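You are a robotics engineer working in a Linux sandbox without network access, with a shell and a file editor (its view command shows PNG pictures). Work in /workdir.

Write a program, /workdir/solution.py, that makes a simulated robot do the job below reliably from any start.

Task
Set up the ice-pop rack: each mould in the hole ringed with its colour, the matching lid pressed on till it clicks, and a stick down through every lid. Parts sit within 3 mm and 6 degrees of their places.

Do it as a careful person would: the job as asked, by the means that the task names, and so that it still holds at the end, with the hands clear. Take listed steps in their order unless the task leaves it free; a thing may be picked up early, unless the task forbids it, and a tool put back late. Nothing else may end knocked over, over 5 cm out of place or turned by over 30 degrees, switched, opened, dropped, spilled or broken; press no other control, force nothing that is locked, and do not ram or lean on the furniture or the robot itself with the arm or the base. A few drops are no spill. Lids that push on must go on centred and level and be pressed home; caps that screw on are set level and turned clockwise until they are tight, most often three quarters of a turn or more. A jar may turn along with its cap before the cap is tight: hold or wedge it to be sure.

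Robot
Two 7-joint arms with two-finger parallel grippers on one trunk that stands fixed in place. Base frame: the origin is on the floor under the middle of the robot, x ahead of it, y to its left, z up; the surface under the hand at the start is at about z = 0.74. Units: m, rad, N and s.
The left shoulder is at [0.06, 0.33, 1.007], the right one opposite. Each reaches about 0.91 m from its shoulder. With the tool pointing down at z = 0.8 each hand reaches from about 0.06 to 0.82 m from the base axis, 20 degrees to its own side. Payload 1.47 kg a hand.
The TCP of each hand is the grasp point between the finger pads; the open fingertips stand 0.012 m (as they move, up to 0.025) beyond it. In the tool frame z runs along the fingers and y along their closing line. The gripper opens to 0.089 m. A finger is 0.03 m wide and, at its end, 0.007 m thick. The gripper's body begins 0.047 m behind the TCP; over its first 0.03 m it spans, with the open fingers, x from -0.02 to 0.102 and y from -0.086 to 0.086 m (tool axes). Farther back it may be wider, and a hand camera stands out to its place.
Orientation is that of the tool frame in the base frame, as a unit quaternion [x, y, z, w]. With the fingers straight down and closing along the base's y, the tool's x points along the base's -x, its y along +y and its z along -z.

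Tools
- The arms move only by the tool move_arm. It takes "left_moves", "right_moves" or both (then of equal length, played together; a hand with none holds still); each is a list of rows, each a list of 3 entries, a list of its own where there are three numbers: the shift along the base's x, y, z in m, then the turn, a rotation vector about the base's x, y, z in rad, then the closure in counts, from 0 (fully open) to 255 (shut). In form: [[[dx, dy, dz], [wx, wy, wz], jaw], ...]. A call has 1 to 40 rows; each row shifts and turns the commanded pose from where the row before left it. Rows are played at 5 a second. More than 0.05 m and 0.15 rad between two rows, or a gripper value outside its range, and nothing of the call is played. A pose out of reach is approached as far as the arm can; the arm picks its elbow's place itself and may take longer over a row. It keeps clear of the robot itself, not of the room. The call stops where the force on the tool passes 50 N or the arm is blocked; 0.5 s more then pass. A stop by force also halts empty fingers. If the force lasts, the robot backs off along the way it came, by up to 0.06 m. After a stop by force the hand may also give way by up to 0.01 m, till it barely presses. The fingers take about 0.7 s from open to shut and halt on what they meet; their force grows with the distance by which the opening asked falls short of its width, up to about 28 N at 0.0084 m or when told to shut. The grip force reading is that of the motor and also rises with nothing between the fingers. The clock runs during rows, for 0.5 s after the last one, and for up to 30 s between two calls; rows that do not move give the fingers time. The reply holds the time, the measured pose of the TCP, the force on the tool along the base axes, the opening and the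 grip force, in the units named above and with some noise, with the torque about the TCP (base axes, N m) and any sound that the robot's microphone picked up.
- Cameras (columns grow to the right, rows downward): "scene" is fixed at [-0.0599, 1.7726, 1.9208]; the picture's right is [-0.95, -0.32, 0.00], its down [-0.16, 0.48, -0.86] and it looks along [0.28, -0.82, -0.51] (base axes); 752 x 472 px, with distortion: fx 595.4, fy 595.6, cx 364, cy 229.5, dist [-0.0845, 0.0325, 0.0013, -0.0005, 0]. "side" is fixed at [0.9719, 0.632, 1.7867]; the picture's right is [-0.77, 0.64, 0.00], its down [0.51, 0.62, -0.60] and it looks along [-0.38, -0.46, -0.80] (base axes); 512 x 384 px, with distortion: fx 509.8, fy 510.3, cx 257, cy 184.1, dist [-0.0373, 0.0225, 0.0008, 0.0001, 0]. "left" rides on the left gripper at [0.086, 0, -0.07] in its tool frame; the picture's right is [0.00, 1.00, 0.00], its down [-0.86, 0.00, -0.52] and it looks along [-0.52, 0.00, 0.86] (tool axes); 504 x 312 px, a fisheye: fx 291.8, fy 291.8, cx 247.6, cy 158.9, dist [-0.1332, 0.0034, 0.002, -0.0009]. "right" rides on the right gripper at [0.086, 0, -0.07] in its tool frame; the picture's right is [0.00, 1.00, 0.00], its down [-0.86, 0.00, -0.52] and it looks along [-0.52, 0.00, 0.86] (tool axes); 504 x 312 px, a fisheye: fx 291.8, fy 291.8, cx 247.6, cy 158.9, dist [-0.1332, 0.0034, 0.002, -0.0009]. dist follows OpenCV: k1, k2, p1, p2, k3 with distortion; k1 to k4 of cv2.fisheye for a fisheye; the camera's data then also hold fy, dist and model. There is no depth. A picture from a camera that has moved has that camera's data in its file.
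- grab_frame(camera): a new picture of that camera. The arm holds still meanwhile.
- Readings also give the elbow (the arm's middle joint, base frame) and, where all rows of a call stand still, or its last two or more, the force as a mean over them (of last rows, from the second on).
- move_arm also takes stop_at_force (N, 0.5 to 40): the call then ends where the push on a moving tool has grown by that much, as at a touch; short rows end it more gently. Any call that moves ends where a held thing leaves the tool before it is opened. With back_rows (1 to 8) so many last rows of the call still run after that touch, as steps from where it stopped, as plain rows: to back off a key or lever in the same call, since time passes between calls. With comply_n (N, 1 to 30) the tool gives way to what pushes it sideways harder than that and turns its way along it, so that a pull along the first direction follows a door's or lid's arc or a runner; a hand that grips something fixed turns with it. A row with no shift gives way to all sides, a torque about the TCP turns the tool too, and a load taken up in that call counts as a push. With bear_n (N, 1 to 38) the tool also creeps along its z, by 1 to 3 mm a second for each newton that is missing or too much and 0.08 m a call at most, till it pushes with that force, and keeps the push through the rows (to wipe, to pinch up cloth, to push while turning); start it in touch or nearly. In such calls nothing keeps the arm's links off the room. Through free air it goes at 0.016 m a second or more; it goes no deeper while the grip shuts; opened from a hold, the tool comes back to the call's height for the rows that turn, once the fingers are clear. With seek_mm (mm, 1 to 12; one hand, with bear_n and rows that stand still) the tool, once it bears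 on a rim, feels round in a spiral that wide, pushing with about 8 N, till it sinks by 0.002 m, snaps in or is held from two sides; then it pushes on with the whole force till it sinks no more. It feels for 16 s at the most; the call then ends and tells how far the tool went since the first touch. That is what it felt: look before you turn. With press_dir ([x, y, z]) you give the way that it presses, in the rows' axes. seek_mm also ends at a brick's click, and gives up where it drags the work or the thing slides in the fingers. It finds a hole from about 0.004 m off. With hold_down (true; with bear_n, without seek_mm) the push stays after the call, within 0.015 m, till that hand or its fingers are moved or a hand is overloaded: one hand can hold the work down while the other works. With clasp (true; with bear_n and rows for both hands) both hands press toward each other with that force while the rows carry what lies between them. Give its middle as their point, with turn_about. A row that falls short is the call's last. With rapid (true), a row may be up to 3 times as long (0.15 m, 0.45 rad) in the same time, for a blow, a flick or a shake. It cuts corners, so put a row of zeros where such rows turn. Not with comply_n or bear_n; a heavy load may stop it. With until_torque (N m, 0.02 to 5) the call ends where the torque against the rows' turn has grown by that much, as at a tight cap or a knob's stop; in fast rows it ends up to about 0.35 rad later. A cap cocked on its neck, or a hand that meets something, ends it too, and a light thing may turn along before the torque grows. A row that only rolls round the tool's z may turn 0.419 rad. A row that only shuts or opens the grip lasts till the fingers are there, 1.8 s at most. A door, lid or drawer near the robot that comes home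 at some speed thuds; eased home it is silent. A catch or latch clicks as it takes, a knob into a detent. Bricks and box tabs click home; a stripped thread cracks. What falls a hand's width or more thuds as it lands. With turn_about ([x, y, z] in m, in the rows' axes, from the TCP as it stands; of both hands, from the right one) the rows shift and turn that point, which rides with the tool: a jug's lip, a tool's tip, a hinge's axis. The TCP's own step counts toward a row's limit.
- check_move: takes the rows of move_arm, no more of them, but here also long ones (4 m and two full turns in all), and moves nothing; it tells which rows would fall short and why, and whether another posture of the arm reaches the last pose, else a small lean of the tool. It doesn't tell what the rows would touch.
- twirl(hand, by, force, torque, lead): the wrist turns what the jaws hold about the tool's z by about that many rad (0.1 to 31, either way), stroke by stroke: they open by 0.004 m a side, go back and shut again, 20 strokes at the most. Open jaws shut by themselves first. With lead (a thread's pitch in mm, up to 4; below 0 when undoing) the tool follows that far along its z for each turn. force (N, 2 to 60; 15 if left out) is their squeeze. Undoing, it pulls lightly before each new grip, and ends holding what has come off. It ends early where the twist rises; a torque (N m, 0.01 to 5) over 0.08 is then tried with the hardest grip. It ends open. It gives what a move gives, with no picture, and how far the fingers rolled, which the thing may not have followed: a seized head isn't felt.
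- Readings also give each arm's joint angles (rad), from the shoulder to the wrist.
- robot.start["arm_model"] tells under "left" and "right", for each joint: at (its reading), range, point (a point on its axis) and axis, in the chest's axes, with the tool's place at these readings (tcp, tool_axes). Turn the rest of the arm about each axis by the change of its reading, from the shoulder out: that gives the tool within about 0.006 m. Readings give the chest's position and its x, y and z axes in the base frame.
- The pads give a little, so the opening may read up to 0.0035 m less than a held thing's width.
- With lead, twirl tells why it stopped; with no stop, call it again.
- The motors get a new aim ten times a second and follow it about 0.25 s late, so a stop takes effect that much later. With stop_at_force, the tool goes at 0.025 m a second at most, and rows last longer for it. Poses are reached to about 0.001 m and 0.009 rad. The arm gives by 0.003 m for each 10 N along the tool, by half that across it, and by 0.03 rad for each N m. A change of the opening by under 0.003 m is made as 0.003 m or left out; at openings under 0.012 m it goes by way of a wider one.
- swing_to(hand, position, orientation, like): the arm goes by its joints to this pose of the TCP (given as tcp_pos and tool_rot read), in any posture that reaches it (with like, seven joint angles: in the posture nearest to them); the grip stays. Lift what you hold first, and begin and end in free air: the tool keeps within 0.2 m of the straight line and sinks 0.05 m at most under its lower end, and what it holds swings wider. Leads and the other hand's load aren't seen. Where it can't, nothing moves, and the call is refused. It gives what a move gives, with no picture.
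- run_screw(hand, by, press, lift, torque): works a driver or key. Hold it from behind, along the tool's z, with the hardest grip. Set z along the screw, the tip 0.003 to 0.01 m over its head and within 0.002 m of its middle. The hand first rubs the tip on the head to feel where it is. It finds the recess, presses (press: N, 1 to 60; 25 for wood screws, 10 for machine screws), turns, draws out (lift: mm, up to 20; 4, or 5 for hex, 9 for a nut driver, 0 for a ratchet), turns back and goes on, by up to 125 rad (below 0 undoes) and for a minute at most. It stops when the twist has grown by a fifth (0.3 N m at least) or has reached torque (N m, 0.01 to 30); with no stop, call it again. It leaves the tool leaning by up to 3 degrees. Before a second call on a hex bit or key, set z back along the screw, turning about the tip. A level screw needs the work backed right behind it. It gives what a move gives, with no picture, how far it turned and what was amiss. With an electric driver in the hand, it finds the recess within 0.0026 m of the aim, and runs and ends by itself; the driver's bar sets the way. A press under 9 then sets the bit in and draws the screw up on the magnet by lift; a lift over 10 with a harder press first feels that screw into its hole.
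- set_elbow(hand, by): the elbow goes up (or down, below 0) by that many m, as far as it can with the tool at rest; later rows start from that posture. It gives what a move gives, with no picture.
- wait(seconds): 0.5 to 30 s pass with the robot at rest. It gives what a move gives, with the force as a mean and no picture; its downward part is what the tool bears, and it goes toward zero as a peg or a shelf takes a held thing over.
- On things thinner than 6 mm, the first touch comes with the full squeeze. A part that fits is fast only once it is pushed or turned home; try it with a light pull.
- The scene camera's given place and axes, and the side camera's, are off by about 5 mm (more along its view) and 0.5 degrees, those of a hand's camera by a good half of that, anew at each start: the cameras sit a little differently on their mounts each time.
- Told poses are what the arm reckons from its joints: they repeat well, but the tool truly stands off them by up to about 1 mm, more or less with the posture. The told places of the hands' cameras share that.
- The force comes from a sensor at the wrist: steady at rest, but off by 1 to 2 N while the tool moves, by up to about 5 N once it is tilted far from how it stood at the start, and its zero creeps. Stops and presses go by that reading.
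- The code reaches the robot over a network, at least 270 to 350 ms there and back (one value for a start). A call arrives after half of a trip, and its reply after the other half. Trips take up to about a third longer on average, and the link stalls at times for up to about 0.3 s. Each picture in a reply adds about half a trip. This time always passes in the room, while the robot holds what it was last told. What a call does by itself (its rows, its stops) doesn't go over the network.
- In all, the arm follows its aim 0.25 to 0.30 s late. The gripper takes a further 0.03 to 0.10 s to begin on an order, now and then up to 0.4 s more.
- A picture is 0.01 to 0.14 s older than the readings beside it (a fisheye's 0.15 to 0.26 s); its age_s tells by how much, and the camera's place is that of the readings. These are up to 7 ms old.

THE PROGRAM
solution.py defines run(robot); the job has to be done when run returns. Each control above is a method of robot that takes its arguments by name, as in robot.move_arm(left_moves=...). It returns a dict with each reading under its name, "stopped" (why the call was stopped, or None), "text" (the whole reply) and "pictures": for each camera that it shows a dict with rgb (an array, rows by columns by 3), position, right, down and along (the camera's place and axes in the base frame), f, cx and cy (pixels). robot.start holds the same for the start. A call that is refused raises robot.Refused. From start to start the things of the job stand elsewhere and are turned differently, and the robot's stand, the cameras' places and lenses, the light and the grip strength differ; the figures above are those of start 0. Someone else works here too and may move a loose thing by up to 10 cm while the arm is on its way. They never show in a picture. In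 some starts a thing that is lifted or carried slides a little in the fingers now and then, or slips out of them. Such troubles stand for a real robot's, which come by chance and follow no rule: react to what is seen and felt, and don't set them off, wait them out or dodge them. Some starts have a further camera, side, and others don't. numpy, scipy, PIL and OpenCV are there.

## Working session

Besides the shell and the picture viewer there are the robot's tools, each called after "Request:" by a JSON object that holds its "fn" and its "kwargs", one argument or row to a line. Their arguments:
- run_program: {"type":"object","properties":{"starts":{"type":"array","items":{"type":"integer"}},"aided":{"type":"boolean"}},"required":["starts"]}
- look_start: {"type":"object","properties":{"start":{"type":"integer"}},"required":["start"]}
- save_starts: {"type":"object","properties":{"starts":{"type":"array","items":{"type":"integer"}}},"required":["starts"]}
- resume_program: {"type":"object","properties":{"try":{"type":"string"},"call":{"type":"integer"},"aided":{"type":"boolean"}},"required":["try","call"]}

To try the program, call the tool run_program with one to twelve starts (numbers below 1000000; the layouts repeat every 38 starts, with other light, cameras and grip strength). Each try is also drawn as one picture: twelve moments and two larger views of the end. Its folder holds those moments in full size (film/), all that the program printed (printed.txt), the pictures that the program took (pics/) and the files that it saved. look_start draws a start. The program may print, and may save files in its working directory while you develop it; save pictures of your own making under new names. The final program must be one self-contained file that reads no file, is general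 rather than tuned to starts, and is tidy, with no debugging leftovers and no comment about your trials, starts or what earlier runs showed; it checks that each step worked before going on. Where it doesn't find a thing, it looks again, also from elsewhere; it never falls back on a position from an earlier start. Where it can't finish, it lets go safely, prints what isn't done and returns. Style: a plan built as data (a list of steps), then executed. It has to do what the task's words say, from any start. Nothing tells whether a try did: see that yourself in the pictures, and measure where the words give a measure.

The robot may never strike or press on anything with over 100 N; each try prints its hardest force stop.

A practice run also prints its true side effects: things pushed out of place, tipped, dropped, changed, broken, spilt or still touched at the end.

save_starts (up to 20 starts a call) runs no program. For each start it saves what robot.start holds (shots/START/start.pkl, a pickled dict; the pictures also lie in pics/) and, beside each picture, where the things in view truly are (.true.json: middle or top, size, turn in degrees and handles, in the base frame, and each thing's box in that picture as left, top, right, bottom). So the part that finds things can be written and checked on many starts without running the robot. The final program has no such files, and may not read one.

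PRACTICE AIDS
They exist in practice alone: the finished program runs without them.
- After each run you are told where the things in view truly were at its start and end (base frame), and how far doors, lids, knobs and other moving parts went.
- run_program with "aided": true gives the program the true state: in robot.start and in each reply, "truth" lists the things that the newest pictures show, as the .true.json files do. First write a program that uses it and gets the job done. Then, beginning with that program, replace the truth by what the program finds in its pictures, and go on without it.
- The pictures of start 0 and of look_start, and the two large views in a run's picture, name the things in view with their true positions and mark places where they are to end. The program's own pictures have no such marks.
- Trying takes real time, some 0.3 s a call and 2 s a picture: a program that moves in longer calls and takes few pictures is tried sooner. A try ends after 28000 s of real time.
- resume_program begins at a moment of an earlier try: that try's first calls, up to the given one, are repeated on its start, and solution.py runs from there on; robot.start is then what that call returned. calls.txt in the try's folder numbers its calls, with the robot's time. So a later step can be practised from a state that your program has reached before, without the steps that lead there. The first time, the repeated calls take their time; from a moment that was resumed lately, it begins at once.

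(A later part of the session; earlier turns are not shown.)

```bash
cd /workdir && cat src/50_scene.py src/60_plan.py
```

```text
# ----------------------------------------------------------------- the scene

CELL = 0.01
FAINT, PLAUSIBLE, FOUND, SURE, BEYOND_DOUBT = 0.23, 0.27, 0.33, 0.5, 0.6
SEATS = {"mould": 0.01, "lid": 0.075, "stick": 0.013}
SEATED = np.diag([0.02, 0.02, 0.04, 0.001, 0.001, 0.001])


class Scene:
    """What is known of the things on the table, and the two arms that look at them."""

    def __init__(self, robot):
        self.robot = robot
        self.arms = left, right = Arm(robot, "left"), Arm(robot, "right")
        left.other, right.other = right, left
        self.rack = Thing("rack", "grey")
        self.stands = [Thing("stand", "wood") for _ in range(2)]
        self.moulds = {colour: Thing("mould", colour) for colour in HOLES}
        self.lids = {colour: Thing("lid", colour) for colour in HOLES}
        self.sticks = [Thing("stick", "wood") for _ in HOLES]
        self.parts = [*self.lids.values(), *self.moulds.values(), *self.sticks]
        self.seated = {}
        self.room = np.ones(table_grid(CELL).shape[:2])

    def things(self, but=None):
        return [t for t in (self.rack, *self.stands, *self.parts) if t.pose is not None and t is not but]

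    def look(self, arm):
        return View(self.robot.grab_frame(camera=arm.side)["pictures"][arm.side], arm)

    def has(self, kind, colour):
        return any(part.kind == kind and hole == colour for part, hole in self.seated.items())

    def topmost(self):
        """For each hole that holds anything, the part that went in last."""
        return {colour: part for part, colour in self.seated.items()}

    def open_lids(self):
        return [colour for colour, part in self.topmost().items() if part.kind == "lid"]

    def covered(self, part):
        """Whether a loose part lies on or against the seated one."""
        loose = [other for other in self.things() if other in self.parts and other not in self.seated]
        return any(part.distance(carry(other.pose, other.shape.points)).min() < 0.005 for other in loose)

    def place_of(self, kind, colour):
        """Where a part belongs: a stick in line with its lid's slot, the others in line with the rack."""
        yaw = yaw_of(self.lids[colour].pose) - yaw_of(self.rack.pose) if kind == "stick" else 0.0
        return self.rack.pose @ level(*HOLES[colour], SEATS[kind], yaw)

    def stand_of(self, stick):
        """The stand that the stick is upright in, if any."""
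        for stand in self.stands:
            if stand.pose is not None and abs(stick.pose[2, 2]) > 0.98 and stand.distance(stick.middle - 0.04 * UP) < 0:
                return stand
        return None

    def move(self, holder, pose):
        """Gives the rack or a stand a new pose, and moves along what sits in it."""
        inside = self.seated if holder is self.rack else [
            stick for stick in self.things() if stick.kind == "stick" and self.stand_of(stick) is holder]
        for part in inside:
            part.pose = pose @ inverse(holder.pose) @ part.pose
        holder.pose = pose

    def refitted(self, holder, views):
        """A copy of the rack or a stand, where the views show it."""
        ghost = Thing(holder.kind, holder.colour, level(*holder.pose[:2, 3], TABLE, yaw_of(holder.pose)))
        snap(views, ghost, self.things(holder), SLIGHT)
        adjust(views, {ghost: SLIGHT}, self.things(holder))
        return ghost

    def track(self, holder, views):
        """Fits the rack or a stand anew; tells whether it is still about where it was."""
        ghost, others = self.refitted(holder, views), self.things(holder)
        if edge_support(views, ghost, others) > 0.65:
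            self.move(holder, ghost.pose)
        return edge_support(views, ghost, others, unseen=1.0) > 0.72

    def rack_views(self, arm):
        """The hand's view of the rack, and that of the other hand if it watches, brought in line by the rack."""
        views = [self.look(arm)]
        if not self.track(self.rack, views):
            raise Setback("the rack is not where it was")
        if not arm.other.parked:
            view = self.look(arm.other)
            view.tool = self.rack.pose @ inverse(self.refitted(self.rack, [view]).pose) @ view.tool
            views.append(view)
        return views

    def sits(self, part, colour, views):
        """Whether the views show the part at its place in that hole; if so, it takes that pose."""
        place = self.place_of(part.kind, colour)
        if part.kind == "stick":
            if not shows_stick(views[0], place):
                return False
            part.pose = place
            return True
        seat, top = level(*place[:3, 3], yaw_of(part.pose)), 2 * part.shape.middle * UP
        ghost = Thing(part.kind, part.colour, seat)
        close = norm(views[0].eye - ghost.middle) < 0.28
        score = refine(views, ghost, self.things(part), SEATED, any_spin=close)
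        if score < FAINT or norm(carry(ghost.pose, top) - carry(seat, top)) > 0.006 or lean_of(ghost.pose) > 0.1:
            return False
        part.pose = level(*place[:3, 3], yaw_of(ghost.pose))
        return True

    def moved_part(self, view):
        """A loose part that the view should show plainly and does not, if there is one."""
        others = self.things()
        for part in others:
            if part.kind in ("mould", "lid") and part not in self.seated and norm(part.middle - view.eye) < 0.35:
                if Edges(view, part, others, 1).count > 50 and colour_support([view], part, others) < 0.1:
                    return part
        return None

    def map_room(self, views):
        """Notes how far each cell of the table is from anything that is neither table nor a thing of the job."""
        points = table_grid(CELL).reshape(-1, 3)
        table, visible = np.zeros((2, len(points)), bool)
        for view in views:
            table |= view.lookup(ndimage.binary_erosion(view.mask("table")), view.project(points))
            visible |= view.sees(points, self.things())
        near_things = np.min([thing.distance(points) for thing in self.things()], axis=0) < 0.012
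        foreign = (visible & ~table & ~near_things & (points[:, 0] > 0.28)).reshape(self.room.shape)
        foreign = ndimage.binary_opening(foreign, np.ones((4, 4)))
        self.room = CELL * (ndimage.distance_transform_edt(~foreign) - ndimage.distance_transform_edt(foreign) - 0.5)

    def room_at(self, points):
        """The distance to foreign things, which lean away from the robot as the instruction card does."""
        feet = points[..., :2] - (points[..., 2:] - TABLE) * (0.3, 0)
        index = ((feet - WORK_AREA[0]) / CELL).reshape(-1, 2).T
        return ndimage.map_coordinates(self.room, index, order=1, mode="nearest").reshape(feet.shape[:-1])

    def find_rack(self, views, arms=()):
        """Looks for the rack all over the table; with arms, also sets right how their cameras sit."""
        ghost, mounts = Thing("rack", "grey", rack_guess(views)), [arm.mount for arm in self.arms]
        inside = [Thing(part.kind, part.colour, ghost.pose @ inverse(self.rack.pose) @ part.pose) for part in self.seated]
        adjust(views, {ghost: RESTING}, inside, (7, 5, 4, 3, 2, 1.5), arms)
        if edge_support(views, ghost, inside) < 0.45:
            for arm, mount in zip(self.arms, mounts):
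                arm.mount = mount
            return False
        self.move(self.rack, ghost.pose)
        return True

    def find_upright(self, things, views):
        for thing in things:
            score, pose = search(views, thing, self.things(thing))
            thing.pose = pose if score > FOUND else None

    def fill_slots(self, views):
        """Takes the sticks that are seen in the stands for those that are missing."""
        slots = [stand.pose @ level(x, 0, 0.01) for stand in self.stands if stand.pose is not None for x in SLOTS]
        missing = [stick for stick in self.sticks if stick.pose is None]
        for pose in slots:
            if missing and support(views, Thing("stick", "wood", pose), self.things()) > FAINT:
                missing.pop(0).pose = pose

    def first_sight(self, views):
        """Finds the things that stand on the table, and with them how the cameras sit on the hands."""
        if self.find_rack(views, self.arms):
            self.find_upright(self.stands, views)
            self.fill_slots(views)
            self.find_upright([*self.lids.values(), *self.moulds.values()], views)
            for stick in self.sticks:
                stick.pose = None
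            adjust(views, dict.fromkeys(self.things(), RESTING), self.things(), (6, 5, 4, 3, 2, 2, 1.5, 1.5), self.arms)
            self.map_room(views)
            self.take_stock(views)

    def take_stock(self, views):
        """Checks all that was known against new views, and forgets what is not there any more."""
        if not self.track(self.rack, views) and not self.find_rack(views):
            raise Setback("the rack is nowhere to be seen")
        for stick in self.sticks:
            if stick.pose is not None and self.stand_of(stick):
                stick.pose = None
        self.find_upright([stand for stand in self.stands if stand.pose is None or not self.track(stand, views)], views)
        for part in self.parts:
            if part.pose is not None and part not in self.seated and refine(views, part, self.things()) < SURE:
                part.lose()
        self.fill_slots(views)


# ----------------------------------------------------------------- choosing hand and grip

FINGER_HALF_WIDTH = 0.015
MAX_LEAN = np.radians(64)
SLANTS = {"stick": [(54, 90), (54, 0)]}
STOPOVER_COST, CRAMPED, IMPOSSIBLE = 3.0, 12.0, 1000.0


@functools.cache
def finger_points(opening):
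    """Points on the outside of the fingers, in the tool frame."""
    half, tip = opening * 500, tip_length(opening) * 1000
    return np.vstack([box((-15, -7.5, 0, 7.5, 15), (-half - out, half + out), (tip - back,))
                      for out, back in ((0, 0), (7, 0), (14.5, 7), (0, 15), (15, 20), (0, 30), (17, 35))]) / 1000


@functools.cache
def body_points(opening):
    """Points on the outside of the links, the palm, the camera and the wrist, in the tool frame."""
    half, tip = opening * 500, tip_length(opening) * 1000
    angles = np.linspace(0, 2 * np.pi, 12, endpoint=False)
    parts = [box((-20, 0, 20), np.linspace(-1, 1, 5) * (half + 30), (tip - 48,)),
             box((-22, 0, 22), np.linspace(-1, 1, 7) * min(half + 50, 86), (-47, -77)),
             box((45, 75, 102), (-30, 0, 30), (-47, -75, -100))]
    parts += [np.c_[52 * np.cos(angles), 60 * np.sin(angles), np.full(12, z)] for z in range(-90, -300, -40)]
    return np.vstack(parts) / 1000


def fingers_at(corner, tilt, opening):
    """The tilted tool, with the lower corner of its fingertips (their middle if level) at the given x and z."""
    pose = tool_pose((0, 0, 0), 0, tilt)
    lowest = carry(pose, (np.sign(tilt) * FINGER_HALF_WIDTH, 0, tip_length(opening)))
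    return shifted(pose, (np.sign(tilt) * corner[0], 0, corner[1]) - lowest)


class Grip:
    """A way to hold a part: the tool's pose in its frame, and the opening of the fingers on it and round it."""

    def __init__(self, frame, corner, tilt, width, gap, cost=0.0, skims=False):
        self.tool = frame @ fingers_at(corner, tilt, width)
        self.tilt, self.width, self.opening, self.cost, self.skims = tilt, width, width + 2 * gap, cost, skims


@functools.cache
def grips_for(kind):
    """Grips from either end, with the fingers tilted against the part's axis in steps.

    A lying stick is skimmed off its support with the corners of the fingertips, since their flat ends ride over it.
    """
    upright, crosswise, grips = np.eye(4), level(0, 0, 0, np.pi / 2), []
    from_below = upended(SHAPES[kind], upright)
    for tilt in np.radians(np.arange(-90, 91, 9)):
        past_axis = np.interp(abs(tilt), np.radians([11, 27, 45, 63, 72]), [-0.015, -0.006, -0.001, 0.006, 0.009])
        if kind == "mould":
            grips += [Grip(upright, (past_axis, 0.056), tilt, 0.0466, 0.008),
                      Grip(from_below, (past_axis - 0.004 * np.sin(abs(tilt)), 0.052), tilt, 0.038, 0.01)]
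        elif kind == "lid":
            grips += [Grip(upright, (past_axis, 0.002), tilt, 0.0535, 0.007),
                      Grip(from_below, (past_axis, 0.006), tilt, 0.0535, 0.007)]
        else:
            for frame, width, depth, cost in (upright, 0.002, 0.004, 0.0), (crosswise, 0.01, 0.0008, 1.0):
                grips += [Grip(frame, (past_axis, 0.092), tilt, width, (0.02 - width) / 2, cost)]
                for place in np.arange(0.105, 0.06, -0.01) if 0.7 < abs(tilt) < 1.5 else ():
                    corner = (depth, place) - 2 * FINGER_HALF_WIDTH * np.array([np.cos(tilt), np.sin(abs(tilt))])
                    grips += [Grip(frame, corner, tilt, width, (0.017 - width) / 2, cost + 3.0, skims=True)]
    if kind == "mould":
        end_to_end = rigid((np.pi / 2, 0, 0), SHAPES[kind].middle)
        grips += [Grip(end_to_end, (0, -0.005), 0.0, 0.074, 0.007, 8.0)]
    return grips


def lift_height(scene, part, pose):
    """How far the part, lying at the pose, has to rise to get clear of what stands round it."""
    ghost = Thing(part.kind, part.colour, pose)
    foot = np.r_[ghost.middle[:2], TABLE]
    tops = [other.heights[1] for other in scene.things(part)
            if other.distance(foot) < 0.07 and not other.kind == part.kind == "stick"]
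    return max([0.02] + [top - ghost.heights[0] for top in tops]) + 0.012


def way_up(scene, part):
    """The shifts that free a part: out from under the rack's plate, then up, along its axis if that stands steeply."""
    axis, out = part.pose[:3, 2], np.zeros(3)
    x, y, z = (carry(inverse(scene.rack.pose) @ part.pose, part.shape.corners) - SHAPES["crate"].middle).T
    under = (abs(x) < 0.12) & (abs(y) < 0.09)
    if under.any() and z.max() < RACK_HEIGHT / 2:
        out = np.sign(y.mean()) * (0.094 - abs(y[under]).min()) * scene.rack.pose[:3, 1] + 0.002 * UP
    way = axis / axis[2] if part.kind != "lid" and abs(axis[2]) > 0.8 else UP
    return out, out + way * lift_height(scene, part, part.pose)


def clearances(scene, part, points):
    """The distances from sets of points to each of the things round the part, and to anything foreign."""
    near = [other for other in scene.things(part) if other.distance(points.mean((0, 1))) < 0.32]
    return np.array([scene.room_at(points) - 0.004] + [other.distance(points) for other in near]).min(-1)


def awkwardness(scene, arm, part, tools, openings, lift):
    """For each pose of the tool at the part, how cramped the hand and how strained the arm would be."""
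    fingers, bodies = (np.array([points(opening) for opening in openings]) for points in (finger_points, body_points))
    lowest = np.einsum("sgj,gpj->sgp", tools[..., 2, :3], fingers).min(-1) + tools[..., 2, 3]
    able = (tools[..., 2, 2] < -np.cos(MAX_LEAN)) & (abs(tools[..., 2, 1]) < 0.2) & (lowest > TABLE - 0.001)
    able[able] = arm.reaches(tools[able]) & arm.reaches(raised(tools[able], lift))
    costs = np.full(able.shape, IMPOSSIBLE)
    if not able.any():
        return costs
    tools, hands = tools[able], np.concatenate([fingers, bodies], axis=1)[np.nonzero(able)[1]]
    points = np.einsum("nij,npj->npi", tools[:, :3, :3], hands) + tools[:, None, :3, 3]
    gaps = np.vstack([clearances(scene, part, points), points[:, fingers.shape[1]:, 2].min(1) - TABLE])
    crowding = (np.maximum(0.012 - gaps, 0) / 0.005) ** 2 + 10 * np.maximum(0.001 - gaps, 0) / 0.001
    stretch, roll = arm.posture(tools)[:2]
    off_centre, lean, camera_low = abs(roll - np.pi), np.arccos(-tools[:, 2, 2].clip(-1, 1)), tools[:, 2, 0] < 0
    misses = sum((norm(tools[:, :3, 3] - miss[:3, 3]) < 0.02) & (dot(tools[:, :3, :3], miss[:3, :3]).sum(-1) > 2.9)
                 for miss in arm.misses)
    costs[able] = (crowding.sum(0) + (lean / 0.64) ** 2 * (1 + camera_low) + 3.0 * misses
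                   + (np.maximum(off_centre - 1.9, 0) / 0.5) ** 2 + 0.1 * off_centre
                   + (np.maximum(stretch - 0.62, 0) / 0.015) ** 2)
    return costs


def spun(pose, count):
    """The pose at evenly spaced turns about its own z."""
    return [pose @ level(0, 0, 0, spin) for spin in np.arange(count) * 2 * np.pi / count]


class Stop:
    """A pose of a part, with how awkward it is there for each arm, spin of the part and grip."""

    def __init__(self, scene, part, pose, spin=0.0, colour=None, cost=0.0):
        self.part, self.pose, self.colour, self.arms = part, pose, colour, scene.arms
        if part.kind == "stick":
            self.twins = np.array(spun(pose, 2) + spun(upended(part.shape, pose), 2))
        else:
            self.twins = np.array(spun(pose @ level(0, 0, 0, spin), 24))
        grips, lift = grips_for(part.kind), lift_height(scene, part, pose)
        tools, openings = self.twins[:, None] @ np.array([grip.tool for grip in grips]), [g.opening for g in grips]
        self.costs = cost + np.array([awkwardness(scene, arm, part, tools, openings, lift) for arm in scene.arms])


class Route:
    """The least awkward carry between two stops; if aligned, the part ends at the stop's yaw or half a turn off."""

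    def __init__(self, start, end, aligned=False):
        grips = grips_for(start.part.kind)
        total = start.costs[:, :, None] + end.costs[:, None] + [grip.cost for grip in grips]
        if aligned:
            spins = np.arange(len(start.twins))
            total += IMPOSSIBLE * ((spins[:, None] - spins) % (len(spins) // 2) > 0)[..., None]
        self.side, taken, placed, self.choice = np.unravel_index(total.argmin(), total.shape)
        self.cost, self.part, self.arm, self.grip = total.min(), start.part, start.arms[self.side], grips[self.choice]
        self.hold = inverse(start.twins[taken] @ self.grip.tool) @ start.pose
        self.start, self.goal, self.colour = start.pose, end.twins[placed] @ self.grip.tool @ self.hold, end.colour

    def way_out(self, scene):
        """Where to lay the part down if it can't be brought to its place; a stick may be let go aslant."""
        stops = stopovers(scene, self.part, RESTS[self.part.kind] + SLANTS.get(self.part.kind, []))
        costs = np.array([stop.costs[self.side, :, self.choice] for stop in stops])
        if not stops or costs.min() >= IMPOSSIBLE:
            return self.start
        stop, placed = np.unravel_index(costs.argmin(), costs.shape)
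        return stops[stop].twins[placed] @ self.grip.tool @ self.hold


class Drag:
    """The least awkward way to draw a stick that lies on the table into the open, under the shut fingertips."""

    def __init__(self, scene, stick):
        self.part, self.cost = stick, IMPOSSIBLE
        shifts = np.array([carry(level(0, 0, 0, yaw), (length, 0, 0))
                           for yaw in np.radians(np.arange(0, 360, 15)) for length in (0.04, 0.07, 0.1, 0.13)])
        body = carry(stick.pose, stick.shape.points)
        room = np.array([clearances(scene, stick, body + share * shifts[:, None]).min(0)
                         for share in np.linspace(0, 1, 9)])
        merit = np.minimum(room[-1], 0.065) - 0.1 * norm(shifts) - (room.min(0) < np.minimum(room[0], 0.005) - 0.001)
        if merit.max() < max(room[0, 0], 0.025):
            return
        self.shift = shifts[merit.argmax()]
        spots = [level(*carry(stick.pose, along * UP)[:2], stick.heights[1]) for along in np.linspace(0.007, 0.107, 5)]
        tips = [fingers_at((0, 0), tilt, SHUT) for tilt in (0.0, -0.25, 0.25, -0.5, 0.5)]
        tools = np.array([turned for spot in spots for turned in spun(spot, 24)])[:, None] @ np.array(tips)
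        for arm in scene.arms:
            costs = 40 * norm(tools[..., :2, 3] - stick.middle[:2]) + np.max([
                awkwardness(scene, arm, stick, shifted(tools, share * self.shift), [SHUT] * len(tips), 0.08)
                for share in (0, 0.5, 1)], axis=0)
            if costs.min() < self.cost:
                self.cost, self.arm, self.tool = costs.min(), arm, tools.reshape(-1, 4, 4)[costs.argmin()]


def stopovers(scene, part, rests):
    """Ways to lay the part down at the places with most room that both arms reach."""
    points = table_grid(CELL).reshape(-1, 3)
    points = points[points[:, 0] > 0.35]
    space = np.min([scene.room_at(points)] + [other.distance(points) for other in scene.things(part)], axis=0)
    farther = np.max([norm((points - arm.shoulder)[:, :2]) for arm in scene.arms], axis=0)
    merit = 3 * np.minimum(space, 0.1) - 0.5 * np.maximum(farther, 0.65) - 0.2 * abs(points[:, 0] - 0.48)
    merit[space < part.shape.radius + 0.008] = -np.inf
    poses = []
    while merit.max() > -np.inf and len(poses) < 60:
        spot = points[merit.argmax()]
        merit[norm(points - spot) < 0.09] = -np.inf
        for lean, spin in rests:
            yaws = np.radians(np.arange(0, 360, 40)) if lean % 180 else [0.0]
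            poses += [level(*spot[:2], 0, yaw) @ rest_pose(part.kind, lean, spin) for yaw in yaws]
    return [Stop(scene, part, pose, cost=lean_of(pose)) for pose in poses]


def plan_carry(scene, part, colours):
    """The next carry on the easiest way, direct or by stopovers, to the part's place in one of the holes."""
    spin = np.arctan2(part.pose[2, 1], part.pose[2, 0]) if abs(part.pose[2, 2]) < 0.99 else 0.0
    if part.kind == "stick":
        part.pose = part.pose @ level(0, 0, 0, wrap(spin, np.pi / 2))
    start = Stop(scene, part, part.pose, spin)
    ends = [Stop(scene, part, raised(scene.place_of(part.kind, colour), short), spin, colour, 100 * short)
            for colour in colours for short in ((0, 0.012) if part.kind == "stick" else (0,))]
    best = min((Route(start, end, part.kind == "lid") for end in ends), key=lambda route: route.cost)
    total = best.cost
    stops = stopovers(scene, part, RESTS[part.kind]) if total > 2 * STOPOVER_COST else []
    if stops:
        to_go = np.array([min(Route(stop, end).cost for end in ends) for stop in stops]) + STOPOVER_COST
        between = np.array([[Route(a, b).cost for b in stops] for a in stops]) + STOPOVER_COST
        for _ in range(2):
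            to_go = np.minimum(to_go, (between + to_go).min(1))
        for stop, rest in zip(stops, to_go):
            route = Route(start, stop)
            if route.cost + rest < total:
                best, total = route, route.cost + rest
    if total > CRAMPED and part.kind == "stick" and part.heights[1] < TABLE + 0.015:
        drag = Drag(scene, part)
        if drag.cost + CRAMPED < min(best.cost, IMPOSSIBLE):
            return drag
    if total >= IMPOSSIBLE:
        part.lose()
        raise Setback(f"no hand can bring the {part} to its place")
    return best


def choose_stick(scene, sticks, colours, colour):
    """The stick for the lid of that colour when all are shared out, with the easiest ones taken first."""
    starts = [Stop(scene, stick, stick.pose) for stick in sticks]
    ends = [Stop(scene, sticks[0], scene.place_of("stick", other)) for other in colours]
    costs = np.array([[Route(start, end).cost for start in starts] for end in ends])
    row = colours.index(colour)
    costs[row] *= 2
    return sticks[dict(zip(*linear_sum_assignment(costs))).get(row, costs[row].argmin())]
```

```bash
cd /workdir && cat src/38_search.py src/35_fit.py
```

```text
# ----------------------------------------------------------------- searching pictures

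WORK_AREA = np.array([[0.18, -0.85], [1.02, 0.75]])
PATCH = 0.005
LEVELS = TABLE + np.arange(0.002, 0.12, 0.01)


def table_grid(cell, height=TABLE):
    axes = np.meshgrid(*map(np.arange, *WORK_AREA, (cell, cell)), indexing="ij")
    return np.dstack([*axes, np.full(axes[0].shape, height)])


def within_reach(points):
    return np.hypot(points[..., 0] - 0.06, abs(points[..., 1]) - 0.33) < 0.93


def patch_filter(inner, outer, length=0.0, yaw=0.0):
    """Gives the mean over the cells between two distances from a point, or from a line of that length."""
    along, across = np.moveaxis(PATCH * np.mgrid[-12:13, -12:13].T @ level(0, 0, 0, yaw)[:2, :2], -1, 0)
    distance = np.hypot(np.maximum(abs(along) - length / 2, 0), across)
    cells = np.clip((np.minimum(distance - inner, outer - distance) + PATCH / 2) / PATCH, 0, 1)
    return (cells / cells.sum()).astype(np.float32)


# For each kind: a patch that a thing fills, less a band round it that it mostly leaves free.
FILTERS = {kind: [patch_filter(0, inner) - patch_filter(outer, outer + 0.008)]
           for kind, inner, outer in (("mould", 0.018, 0.036), ("lid", 0.024, 0.032), ("stand", 0.012, 0.028))}
FILTERS["stick"] = [patch_filter(0, 0.002, 0.08, yaw) - patch_filter(0.01, 0.014, 0.08, yaw)
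                    for yaw in np.radians(np.arange(0, 180, 10))]
FILTERS["stick"] += [0.6 * (patch_filter(0, 0.003) - patch_filter(0.01, 0.018))]


def rack_marks(view, rack, colour):
    """The pixels of the rack's labels, and of its ring of that colour."""
    on_top = carry(inverse(rack.pose), view.on_plane(view.pixels, TABLE + RACK_HEIGHT))[..., :2]
    marks = np.any([(abs(on_top - hole + (0, 0.04)) < (0.022, 0.007)).all(-1) for hole in HOLES.values()], axis=0)
    return marks | (abs(norm(on_top - HOLES[colour]) - 0.0265) < 0.0045) if colour in HOLES else marks


def rack_grey(view, rack, known):
    """The pixels over the rack that are hardly lighter than the smooth sheen of its plate."""
    over = np.isfinite(view.depth_map([Thing("crate", "grey", rack.pose)]))
    height = view.eye[2] + view.rays(view.pixels)[..., 2] * np.minimum(view.depth_map(known), 9)
    bare = (abs(height - TABLE - RACK_HEIGHT) < 0.002) & over & ~rack_marks(view, rack, "white") & (view.hsv[..., 1] < 0.25)
    if bare.sum() < 200:
        return over & (view.hsv[..., 2] < 0.5)
    u, v = np.moveaxis((view.pixels - view.pixels[bare].mean(0)) / 100, -1, 0)
    terms, tone = np.dstack([u ** i * v ** j for i in range(4) for j in range(4 - i)]), np.log(view.hsv[..., 2] + 0.02)
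    sheen = np.full(tone.shape, np.median(tone[bare]))
    for softness in 0.3, 0.15, 0.08, 0.05:
        weighted = terms[bare].T / (1 + ((tone - sheen)[bare] / softness) ** 2)
        sheen = terms @ np.linalg.solve(weighted @ terms[bare] + 1e-3 * np.eye(10), weighted @ tone[bare])
    return over & (tone < np.clip(sheen, *np.percentile(sheen[bare], [5, 100])) + 0.15)


class Clues:
    """Where the views show a colour that none of the known things accounts for."""

    def __init__(self, views, colour, known):
        self.views, self.known, self.layers = views, known, []
        for view in views:
            mask = view.mask(colour)
            explained = np.isfinite(view.depth_map([thing for thing in known if thing.colour == colour]))
            for rack in (thing for thing in known if thing.kind == "rack"):
                explained |= rack_marks(view, rack, colour)
                mask = mask & ~rack_grey(view, rack, known) if colour == "white" else mask
            explained = ndimage.binary_dilation(explained, iterations=2) & view.mask(colour)
            limit = np.where(explained | ~view.usable, 0, np.minimum(view.depth_map(known) + 0.004, 0.75))
            self.layers.append((view, limit, cv2.GaussianBlur(mask.astype(np.float32), (0, 0), 1.0)))

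    def share(self, points):
        """For each set of points (the last axis but one), how often the views that see them show the colour."""
        coloured = seen = 0.0
        for view, limit, shade in self.layers:
            pixels = view.project(points)
            visible = norm(points - view.eye) < view.lookup(limit, pixels)
            coloured = coloured + np.mean(visible * view.lookup(shade, pixels), axis=-1)
            seen = seen + np.mean(visible, axis=-1)
        return coloured / (seen + 0.3)

    def novelty(self, thing):
        """Falls from 1 to 0 for a thing that lies where the views show nothing new of its colour."""
        return min(self.share(carry(thing.pose, thing.shape.body)) / 0.4, 1)

    def top_view(self, height):
        return self.share(table_grid(PATCH, height)[:, :, None]).astype(np.float32)

    def patches(self, kind, heights, near, elsewhere):
        """The points at these heights round which the colour stands out most; those not near the point count less."""
        points = np.array([table_grid(PATCH, height) for height in heights])
        merit = within_reach(points) * [np.max([cv2.filter2D(top, -1, kernel) for kernel in FILTERS[kind]], axis=0)
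                                        for top in map(self.top_view, heights)]
        if near is not None:
            merit = merit * np.interp(norm((points - near)[..., :2]), [0.06, 0.13], [1.0, elsewhere])
        for _ in range(8):
            if merit.max() > 0.05:
                point = points[np.unravel_index(merit.argmax(), merit.shape)]
                merit[norm(points - point) < 0.025] = 0
                yield point

    def climb(self, shape, poses, spread, random):
        """Breeds the poses toward one whose body lies in the colour in all views."""
        for scale in 3.0, 2.0, 1.2, 0.7, 0.0:
            points = np.einsum("nij,pj->npi", poses[:, :3, :3], shape.body) + poses[:, None, :3, 3]
            shares = self.share(points) - 50 * np.maximum(TABLE - 0.001 - points[..., 2].min(1), 0)
            parents = poses[np.argsort(-shares)[:8]]
            twists = scale * random.standard_normal((200, 6)) @ spread.T
            poses = np.vstack([parents, jittered(np.repeat(parents, 25, axis=0), twists, shape.middle)])
        return poses[0]


def jittered(poses, twists, middle):
    """The poses, each turned about the point of its own frame and shifted."""
    moved = poses.copy()
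    moved[:, :3, :3] = Rotation.from_rotvec(twists[:, :3]).as_matrix() @ poses[:, :3, :3]
    moved[:, :3, 3] += twists[:, 3:] + (poses - moved)[:, :3, :3] @ middle
    return moved


def scattered(shape, rest, point, random):
    """Many poses near the point, at any yaw in the given way of resting, or turned any way if none is given."""
    count = 1200 if rest is None else 300
    twists = np.zeros((count, 6))
    if rest is None:
        twists[:, :3] = Rotation.from_quat(random.standard_normal((count, 4))).as_rotvec()
    else:
        twists[:, 2] = random.uniform(-np.pi, np.pi, count)
    poses = jittered(np.tile(np.eye(4) if rest is None else rest, (count, 1, 1)), twists, shape.middle)
    anchors = shape.middle + 0.25 * random.standard_normal((count, 3)) * np.ptp(shape.corners, axis=0)
    shifts = point - poses[:, :3, 3] - np.einsum("nij,nj->ni", poses[:, :3, :3], anchors)
    poses[:, :3, 3] += shifts * (1, 1, rest is None)
    return poses


def rack_guess(views):
    """The pose at which the coloured rings best agree with the views."""
    kernel = patch_filter(0.022, 0.031) - patch_filter(0.034, 0.044)
    votes = {colour: cv2.filter2D(Clues(views, colour, []).top_view(TABLE + RACK_HEIGHT), -1, kernel)
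             for colour in HOLES if colour != "white"}
    guesses = []
    for yaw in np.radians(np.arange(0, 360, 2)):
        total = sum(np.roll(np.sqrt(np.maximum(vote, 0)),
                            -np.round(carry(level(0, 0, 0, yaw), (*HOLES[colour], 0))[:2] / PATCH).astype(int), (0, 1))
                    for colour, vote in votes.items())
        place = WORK_AREA[0] + PATCH * np.array(np.unravel_index(total.argmax(), total.shape))
        guesses.append((total.max(), level(*place, TABLE, yaw)))
    return max(guesses, key=lambda guess: guess[0])[1]


def refine(views, thing, others, spread=RESTING, any_spin=False):
    """Fits the thing from its present pose; gives how well the views then bear it out (0 to 1)."""
    if thing.kind == "mould":
        axis = np.r_[thing.pose[:3, 2], 0, 0, 0]
        spread = spread - np.outer(axis, axis @ spread)
    pose, tries = thing.pose, []
    for spin in np.arange(-4, 4) * np.pi / 8 if any_spin and thing.kind == "lid" else [0.0]:
        thing.pose = pose @ level(0, 0, 0, spin)
        tries.append((snap(views, thing, others, spread) - 0.01 * abs(spin), thing.pose))
    thing.pose = max(tries, key=lambda entry: entry[0])[1]
    adjust(views, {thing: spread}, others)
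    return support(views, thing, others)


def rests_of(kind):
    """The poses in which a part can lie on the table or on top of the rack."""
    return [raised(rest_pose(kind, *rest), floor) for rest in RESTS[kind] for floor in (0, RACK_HEIGHT)]


def rated(clues, thing, spread):
    """Fits the thing from its present pose; gives a score that favours resting over lying anyhow, and the pose."""
    score = refine(clues.views, thing, clues.known, spread, any_spin=True)
    score *= clues.novelty(thing) * (0.92 if spread is LOOSE else 1)
    pierces = any(thing.pierces(other) for other in clues.known if other.kind in ("rack", "stand"))
    return score * (within_reach(thing.middle) and not pierces and thing.heights[0] > TABLE - 0.004), thing.pose


def search(views, thing, others, anyhow=False, near=None, elsewhere=0.6):
    """The likeliest pose of the thing, upright on the table or lying anyhow, with its score."""
    clues, shape, random = Clues(views, thing.colour, others), thing.shape, np.random.default_rng(0)
    rests, heights = (rests_of(thing.kind) + [None], LEVELS) if anyhow else ([level(0, 0, TABLE)], [TABLE + shape.middle[2]])
    guesses = []
    for point in clues.patches(thing.kind, heights, near, elsewhere):
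        for rest in rests:
            if rest is None or abs(carry(rest, shape.corners)[:, 2] - point[2]).min() < 0.025:
                spread = LOOSE if rest is None else RESTING
                pose = clues.climb(shape, scattered(shape, rest, point, random), spread, random)
                for thing.pose in [pose, upended(shape, pose)] if rest is None and thing.kind != "stick" else [pose]:
                    guesses.append((colour_support(views, thing, others) * clues.novelty(thing), thing.pose, spread))
    fits = [(0.0, None)]
    for promise, thing.pose, spread in sorted(guesses, key=lambda guess: -guess[0])[:20]:
        if promise > 0.25:
            fits.append(rated(clues, thing, spread))
    return max(fits, key=lambda fit: fit[0])


def polish(views, thing, others):
    """Hops from the thing's pose to better fits nearby, and lets it rest if that fits as well."""
    clues, shape, random = Clues(views, thing.colour, others), thing.shape, np.random.default_rng(0)
    best = rated(clues, thing, LOOSE)
    for hop in range(40):
        pose = upended(shape, best[1]) if hop % 8 == 7 else best[1]
        twist = 2 * random.standard_normal(6) @ LOOSE
        twist[3:] += 0.2 * random.standard_normal() * shape.middle[2] * 2 * pose[:3, 2]
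        thing.pose = twisted(pose, twist, carry(pose, shape.middle))
        best = max(best, rated(clues, thing, LOOSE), key=lambda fit: fit[0])
    middle, axis = carry(best[1], shape.middle), best[1][:3, 2]
    for rest in rests_of(thing.kind):
        for sign in 1, -1:
            thing.pose = level(*middle[:2], 0, np.arctan2(sign * axis[1], sign * axis[0])) @ rest
            if abs(thing.middle[2] - middle[2]) < 0.008 and abs(thing.pose[:3, 2] @ axis) > 0.98:
                best = max(best, rated(clues, thing, RESTING), key=lambda fit: fit[0])
    return best


# ----------------------------------------------------------------- fitting models to edges

# How far a pose may be off: a column for each way that it can turn (rows 0 to 2) or shift (rows 3 to 5).
RESTING = np.diag([0.001, 0.001, 0.1, 0.003, 0.003, 0.0003])
LOOSE = np.diag([0.1, 0.1, 0.1, 0.003, 0.003, 0.003])
SLIGHT = np.diag([0.002, 0.002, 0.008, 0.0015, 0.0015, 0.0007])
MOUNT_SPREAD = np.diag([0.006, 0.006, 0.006, 0.003, 0.003, 0.005])
POSTURE_SPREAD = 0.0005
FAINT_EDGE = 3.5


class Edges:
    """A thing's visible edge points in one view, with the picture's contrast along a short line across each."""

    STEP = 0.25

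    def __init__(self, view, thing, others, reach):
        pose, shape = thing.pose, thing.shape
        points, tangents = shape.outline(carry(inverse(pose), view.eye))
        points, tangents = carry(pose, points), tangents @ pose[:3, :3].T
        pixels = view.project(points)
        normals = unit(view.project(points + 1e-4 * tangents) - pixels)[:, ::-1] * (-1, 1)
        seen = view.sees(points, [thing] + [other for other in others if other is not thing])
        if shape.contour_only:
            sides = [first_hit([(shape, pose)], view.eye, view.rays(pixels + side * normals)) for side in (-0.1, 0.1)]
            seen &= np.isinf(sides[0] + sides[1])
        self.view, self.thing, self.reach, self.count = view, thing, reach, int(seen.sum())
        self.points, self.pixels, self.normals = points[seen], pixels[seen], normals[seen]
        moved = view.project(self.points[:, None] + 1e-4 * np.eye(3)) - self.pixels[:, None]
        self.slopes = dot(moved, self.normals[:, None]) / 1e-4
        steps = np.arange(-reach - 1, reach + 1.01, self.STEP)
        self.offsets, self.contrast = steps[2:-2], np.zeros((self.count, len(steps) - 4))
        if self.count:
            colours = view.sample(self.pixels[:, None] + steps[:, None] * self.normals[:, None])
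            self.contrast = norm(colours[:, 4:] - colours[:, :-4])

    def motion(self, centre):
        """How many pixels each point moves across its edge for a twist about the centre."""
        return np.hstack([np.cross(self.points - centre, self.slopes), self.slopes])

    def matches(self):
        """For each point, the offset of the likeliest edge in the picture, and whether there is one."""
        before, here, after = self.contrast[:, :-2], self.contrast[:, 1:-1], self.contrast[:, 2:]
        peak = (here >= before) & (here > after) & (here > FAINT_EDGE)
        merit = peak * np.sqrt(here) / (1 + (self.offsets[1:-1] / self.reach) ** 2)
        best = np.arange(self.count), merit.argmax(1)
        between = (before - after)[best] / np.minimum((before - 2 * here + after)[best], -1e-6) / 2
        return self.offsets[1:-1][best[1]] + self.STEP * between, peak[best]

    def merit(self, twists):
        """How much contrast the points would lie on after each of the twists."""
        moved = self.motion(self.thing.middle) @ twists.T
        index = np.clip(np.round((moved - self.offsets[0]) / self.STEP).astype(int), 0, len(self.offsets) - 1)
        contrast = np.take_along_axis(self.contrast, index, axis=1)
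        return np.sum(contrast / (contrast + 15), axis=0)


def facing(views, thing):
    """The views whose field takes in some of the thing."""
    return [view for view in views if view.inside(view.project(carry(thing.pose, thing.shape.corners))).any()]


def snap(views, thing, others, spread, reach=10):
    """Jumps to the best of many poses drawn from the spread; gives the mean contrast that its edges lie on."""
    sets = [Edges(view, thing, others, reach) for view in facing(views, thing)]
    draws = np.random.default_rng(0).standard_normal((3, 500, 6)) @ spread.T
    best, merit = np.zeros(6), 0.0
    for draw, scale in zip(draws, (1.0, 0.5, 0.2)):
        twists = np.vstack([best, best + scale * draw])
        merits = sum((edges.merit(twists) for edges in sets), np.zeros(len(twists)))
        best, merit = twists[merits.argmax()], merits.max()
    thing.pose = twisted(thing.pose, best, thing.middle)
    return merit / (sum(edges.count for edges in sets) + 10)


def adjust(views, spreads, others, reaches=(3, 2, 1.5, 1.5), arms=()):
    """Moves things (the keys of spreads) till their edges lie on those in the views; likewise the arms' cameras."""
    columns = {key: slice(6 * i, 6 * i + 6) for i, key in enumerate([*spreads, *arms, *(views if arms else [])])}
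    total = np.zeros(6 * len(columns))
    for reach in reaches:
        rows, offsets = [np.zeros((0, len(total)))], [np.zeros(0)]
        for thing, spread in spreads.items():
            for view in facing(views, thing):
                edges = Edges(view, thing, others, reach)
                offset, found = edges.matches()
                row = np.zeros((edges.count, len(total)))
                row[:, columns[thing]] = edges.motion(thing.middle) @ spread
                if arms:
                    axes = np.kron(np.eye(2), view.camera[:3, :3])
                    row[:, columns[view.arm]] = -edges.motion(view.eye) @ axes @ MOUNT_SPREAD
                    row[:, columns[view]][:, 3:] = -edges.slopes * POSTURE_SPREAD
                rows.append(row[found])
                offsets.append(offset[found])
        rows, offsets, step = np.vstack(rows), np.concatenate(offsets), np.zeros(len(total))
        for softness in reach, reach / 2, reach / 4, reach / 4:
            weighted = rows.T / (1 + ((offsets - rows @ step) / softness) ** 2)
            step = np.linalg.solve(weighted @ rows + np.eye(len(total)), weighted @ offsets - total)
        total += step
        for thing, spread in spreads.items():
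            thing.pose = twisted(thing.pose, spread @ step[columns[thing]], thing.middle)
        for arm in arms:
            arm.mount = arm.mount @ rigid(*np.split(MOUNT_SPREAD @ step[columns[arm]], 2))
        for view in views if arms else []:
            view.tool = shifted(view.tool, POSTURE_SPREAD * step[columns[view]][3:])


def edge_support(views, thing, others, unseen=0.0):
    """The share of the thing's visible edge points that the pictures bear out; tends to unseen if few are visible."""
    hits, count = 20 * unseen, 10 + 10 * unseen
    for view in facing(views, thing):
        edges = Edges(view, thing, others, 2)
        offset, found = edges.matches()
        hits += np.sum(found & (abs(offset) < 1))
        count += edges.count
    return hits / count


def colour_support(views, thing, others):
    """The share of the thing's visible surface that has its colour, less the share of its surroundings that has."""
    tally = np.zeros((2, 2))
    others = [other for other in others if other is not thing]
    for view in facing(views, thing):
        outline = view.silhouette(thing.shape, thing.pose)
        low, high = np.maximum(outline.min(0) - 6, 0), np.minimum(outline.max(0) + 6, view.size - 1)
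        step = max(1.0, np.sqrt(cv2.contourArea(outline) / 300))
        pixels = np.dstack(np.meshgrid(*map(np.arange, low, high, (step, step)))).reshape(-1, 2)
        pixels = pixels[view.lookup(view.usable, pixels)]
        rays = view.rays(pixels)
        own, cover = first_hit([(thing.shape, thing.pose)], view.eye, rays), view.depth(others, rays)
        gap = -np.array([cv2.pointPolygonTest(outline, tuple(pixel), True) for pixel in pixels])
        coloured = view.lookup(view.mask(thing.colour), pixels)
        for row, chosen in zip(tally, (own < cover, (gap > 2) & (gap < 6) & np.isinf(cover))):
            row += coloured[chosen].sum(), chosen.sum()
    shares = tally[:, 0] / (tally[:, 1] + 15)
    return shares[0] - 0.7 * shares[1]


def support(views, thing, others):
    """How well the views bear out the thing at its pose (0 to 1)."""
    return edge_support(views, thing, others) * max(colour_support(views, thing, others), 0)


def shows_stick(view, place):
    """Whether a stick stands out of a lid there: a band that is even in itself and differs from both its sides."""
    across = unit(np.cross(place[:3, 3] - view.eye, UP))
    line, shares = carry(place, np.outer(np.linspace(0.085, 0.107, 12), UP)), []
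    for offset in np.linspace(-0.003, 0.003, 7):
        left, band, right = (view.sample(view.project(line + (offset + side) * across)[None])[0]
                             for side in (-0.0065, 0, 0.0065))
        tone = np.median(band, axis=0)
        shares.append(np.mean(np.minimum(norm(left - tone), norm(right - tone)) > 2 * norm(band - tone) + 10))
    return max(shares) > 0.65
```

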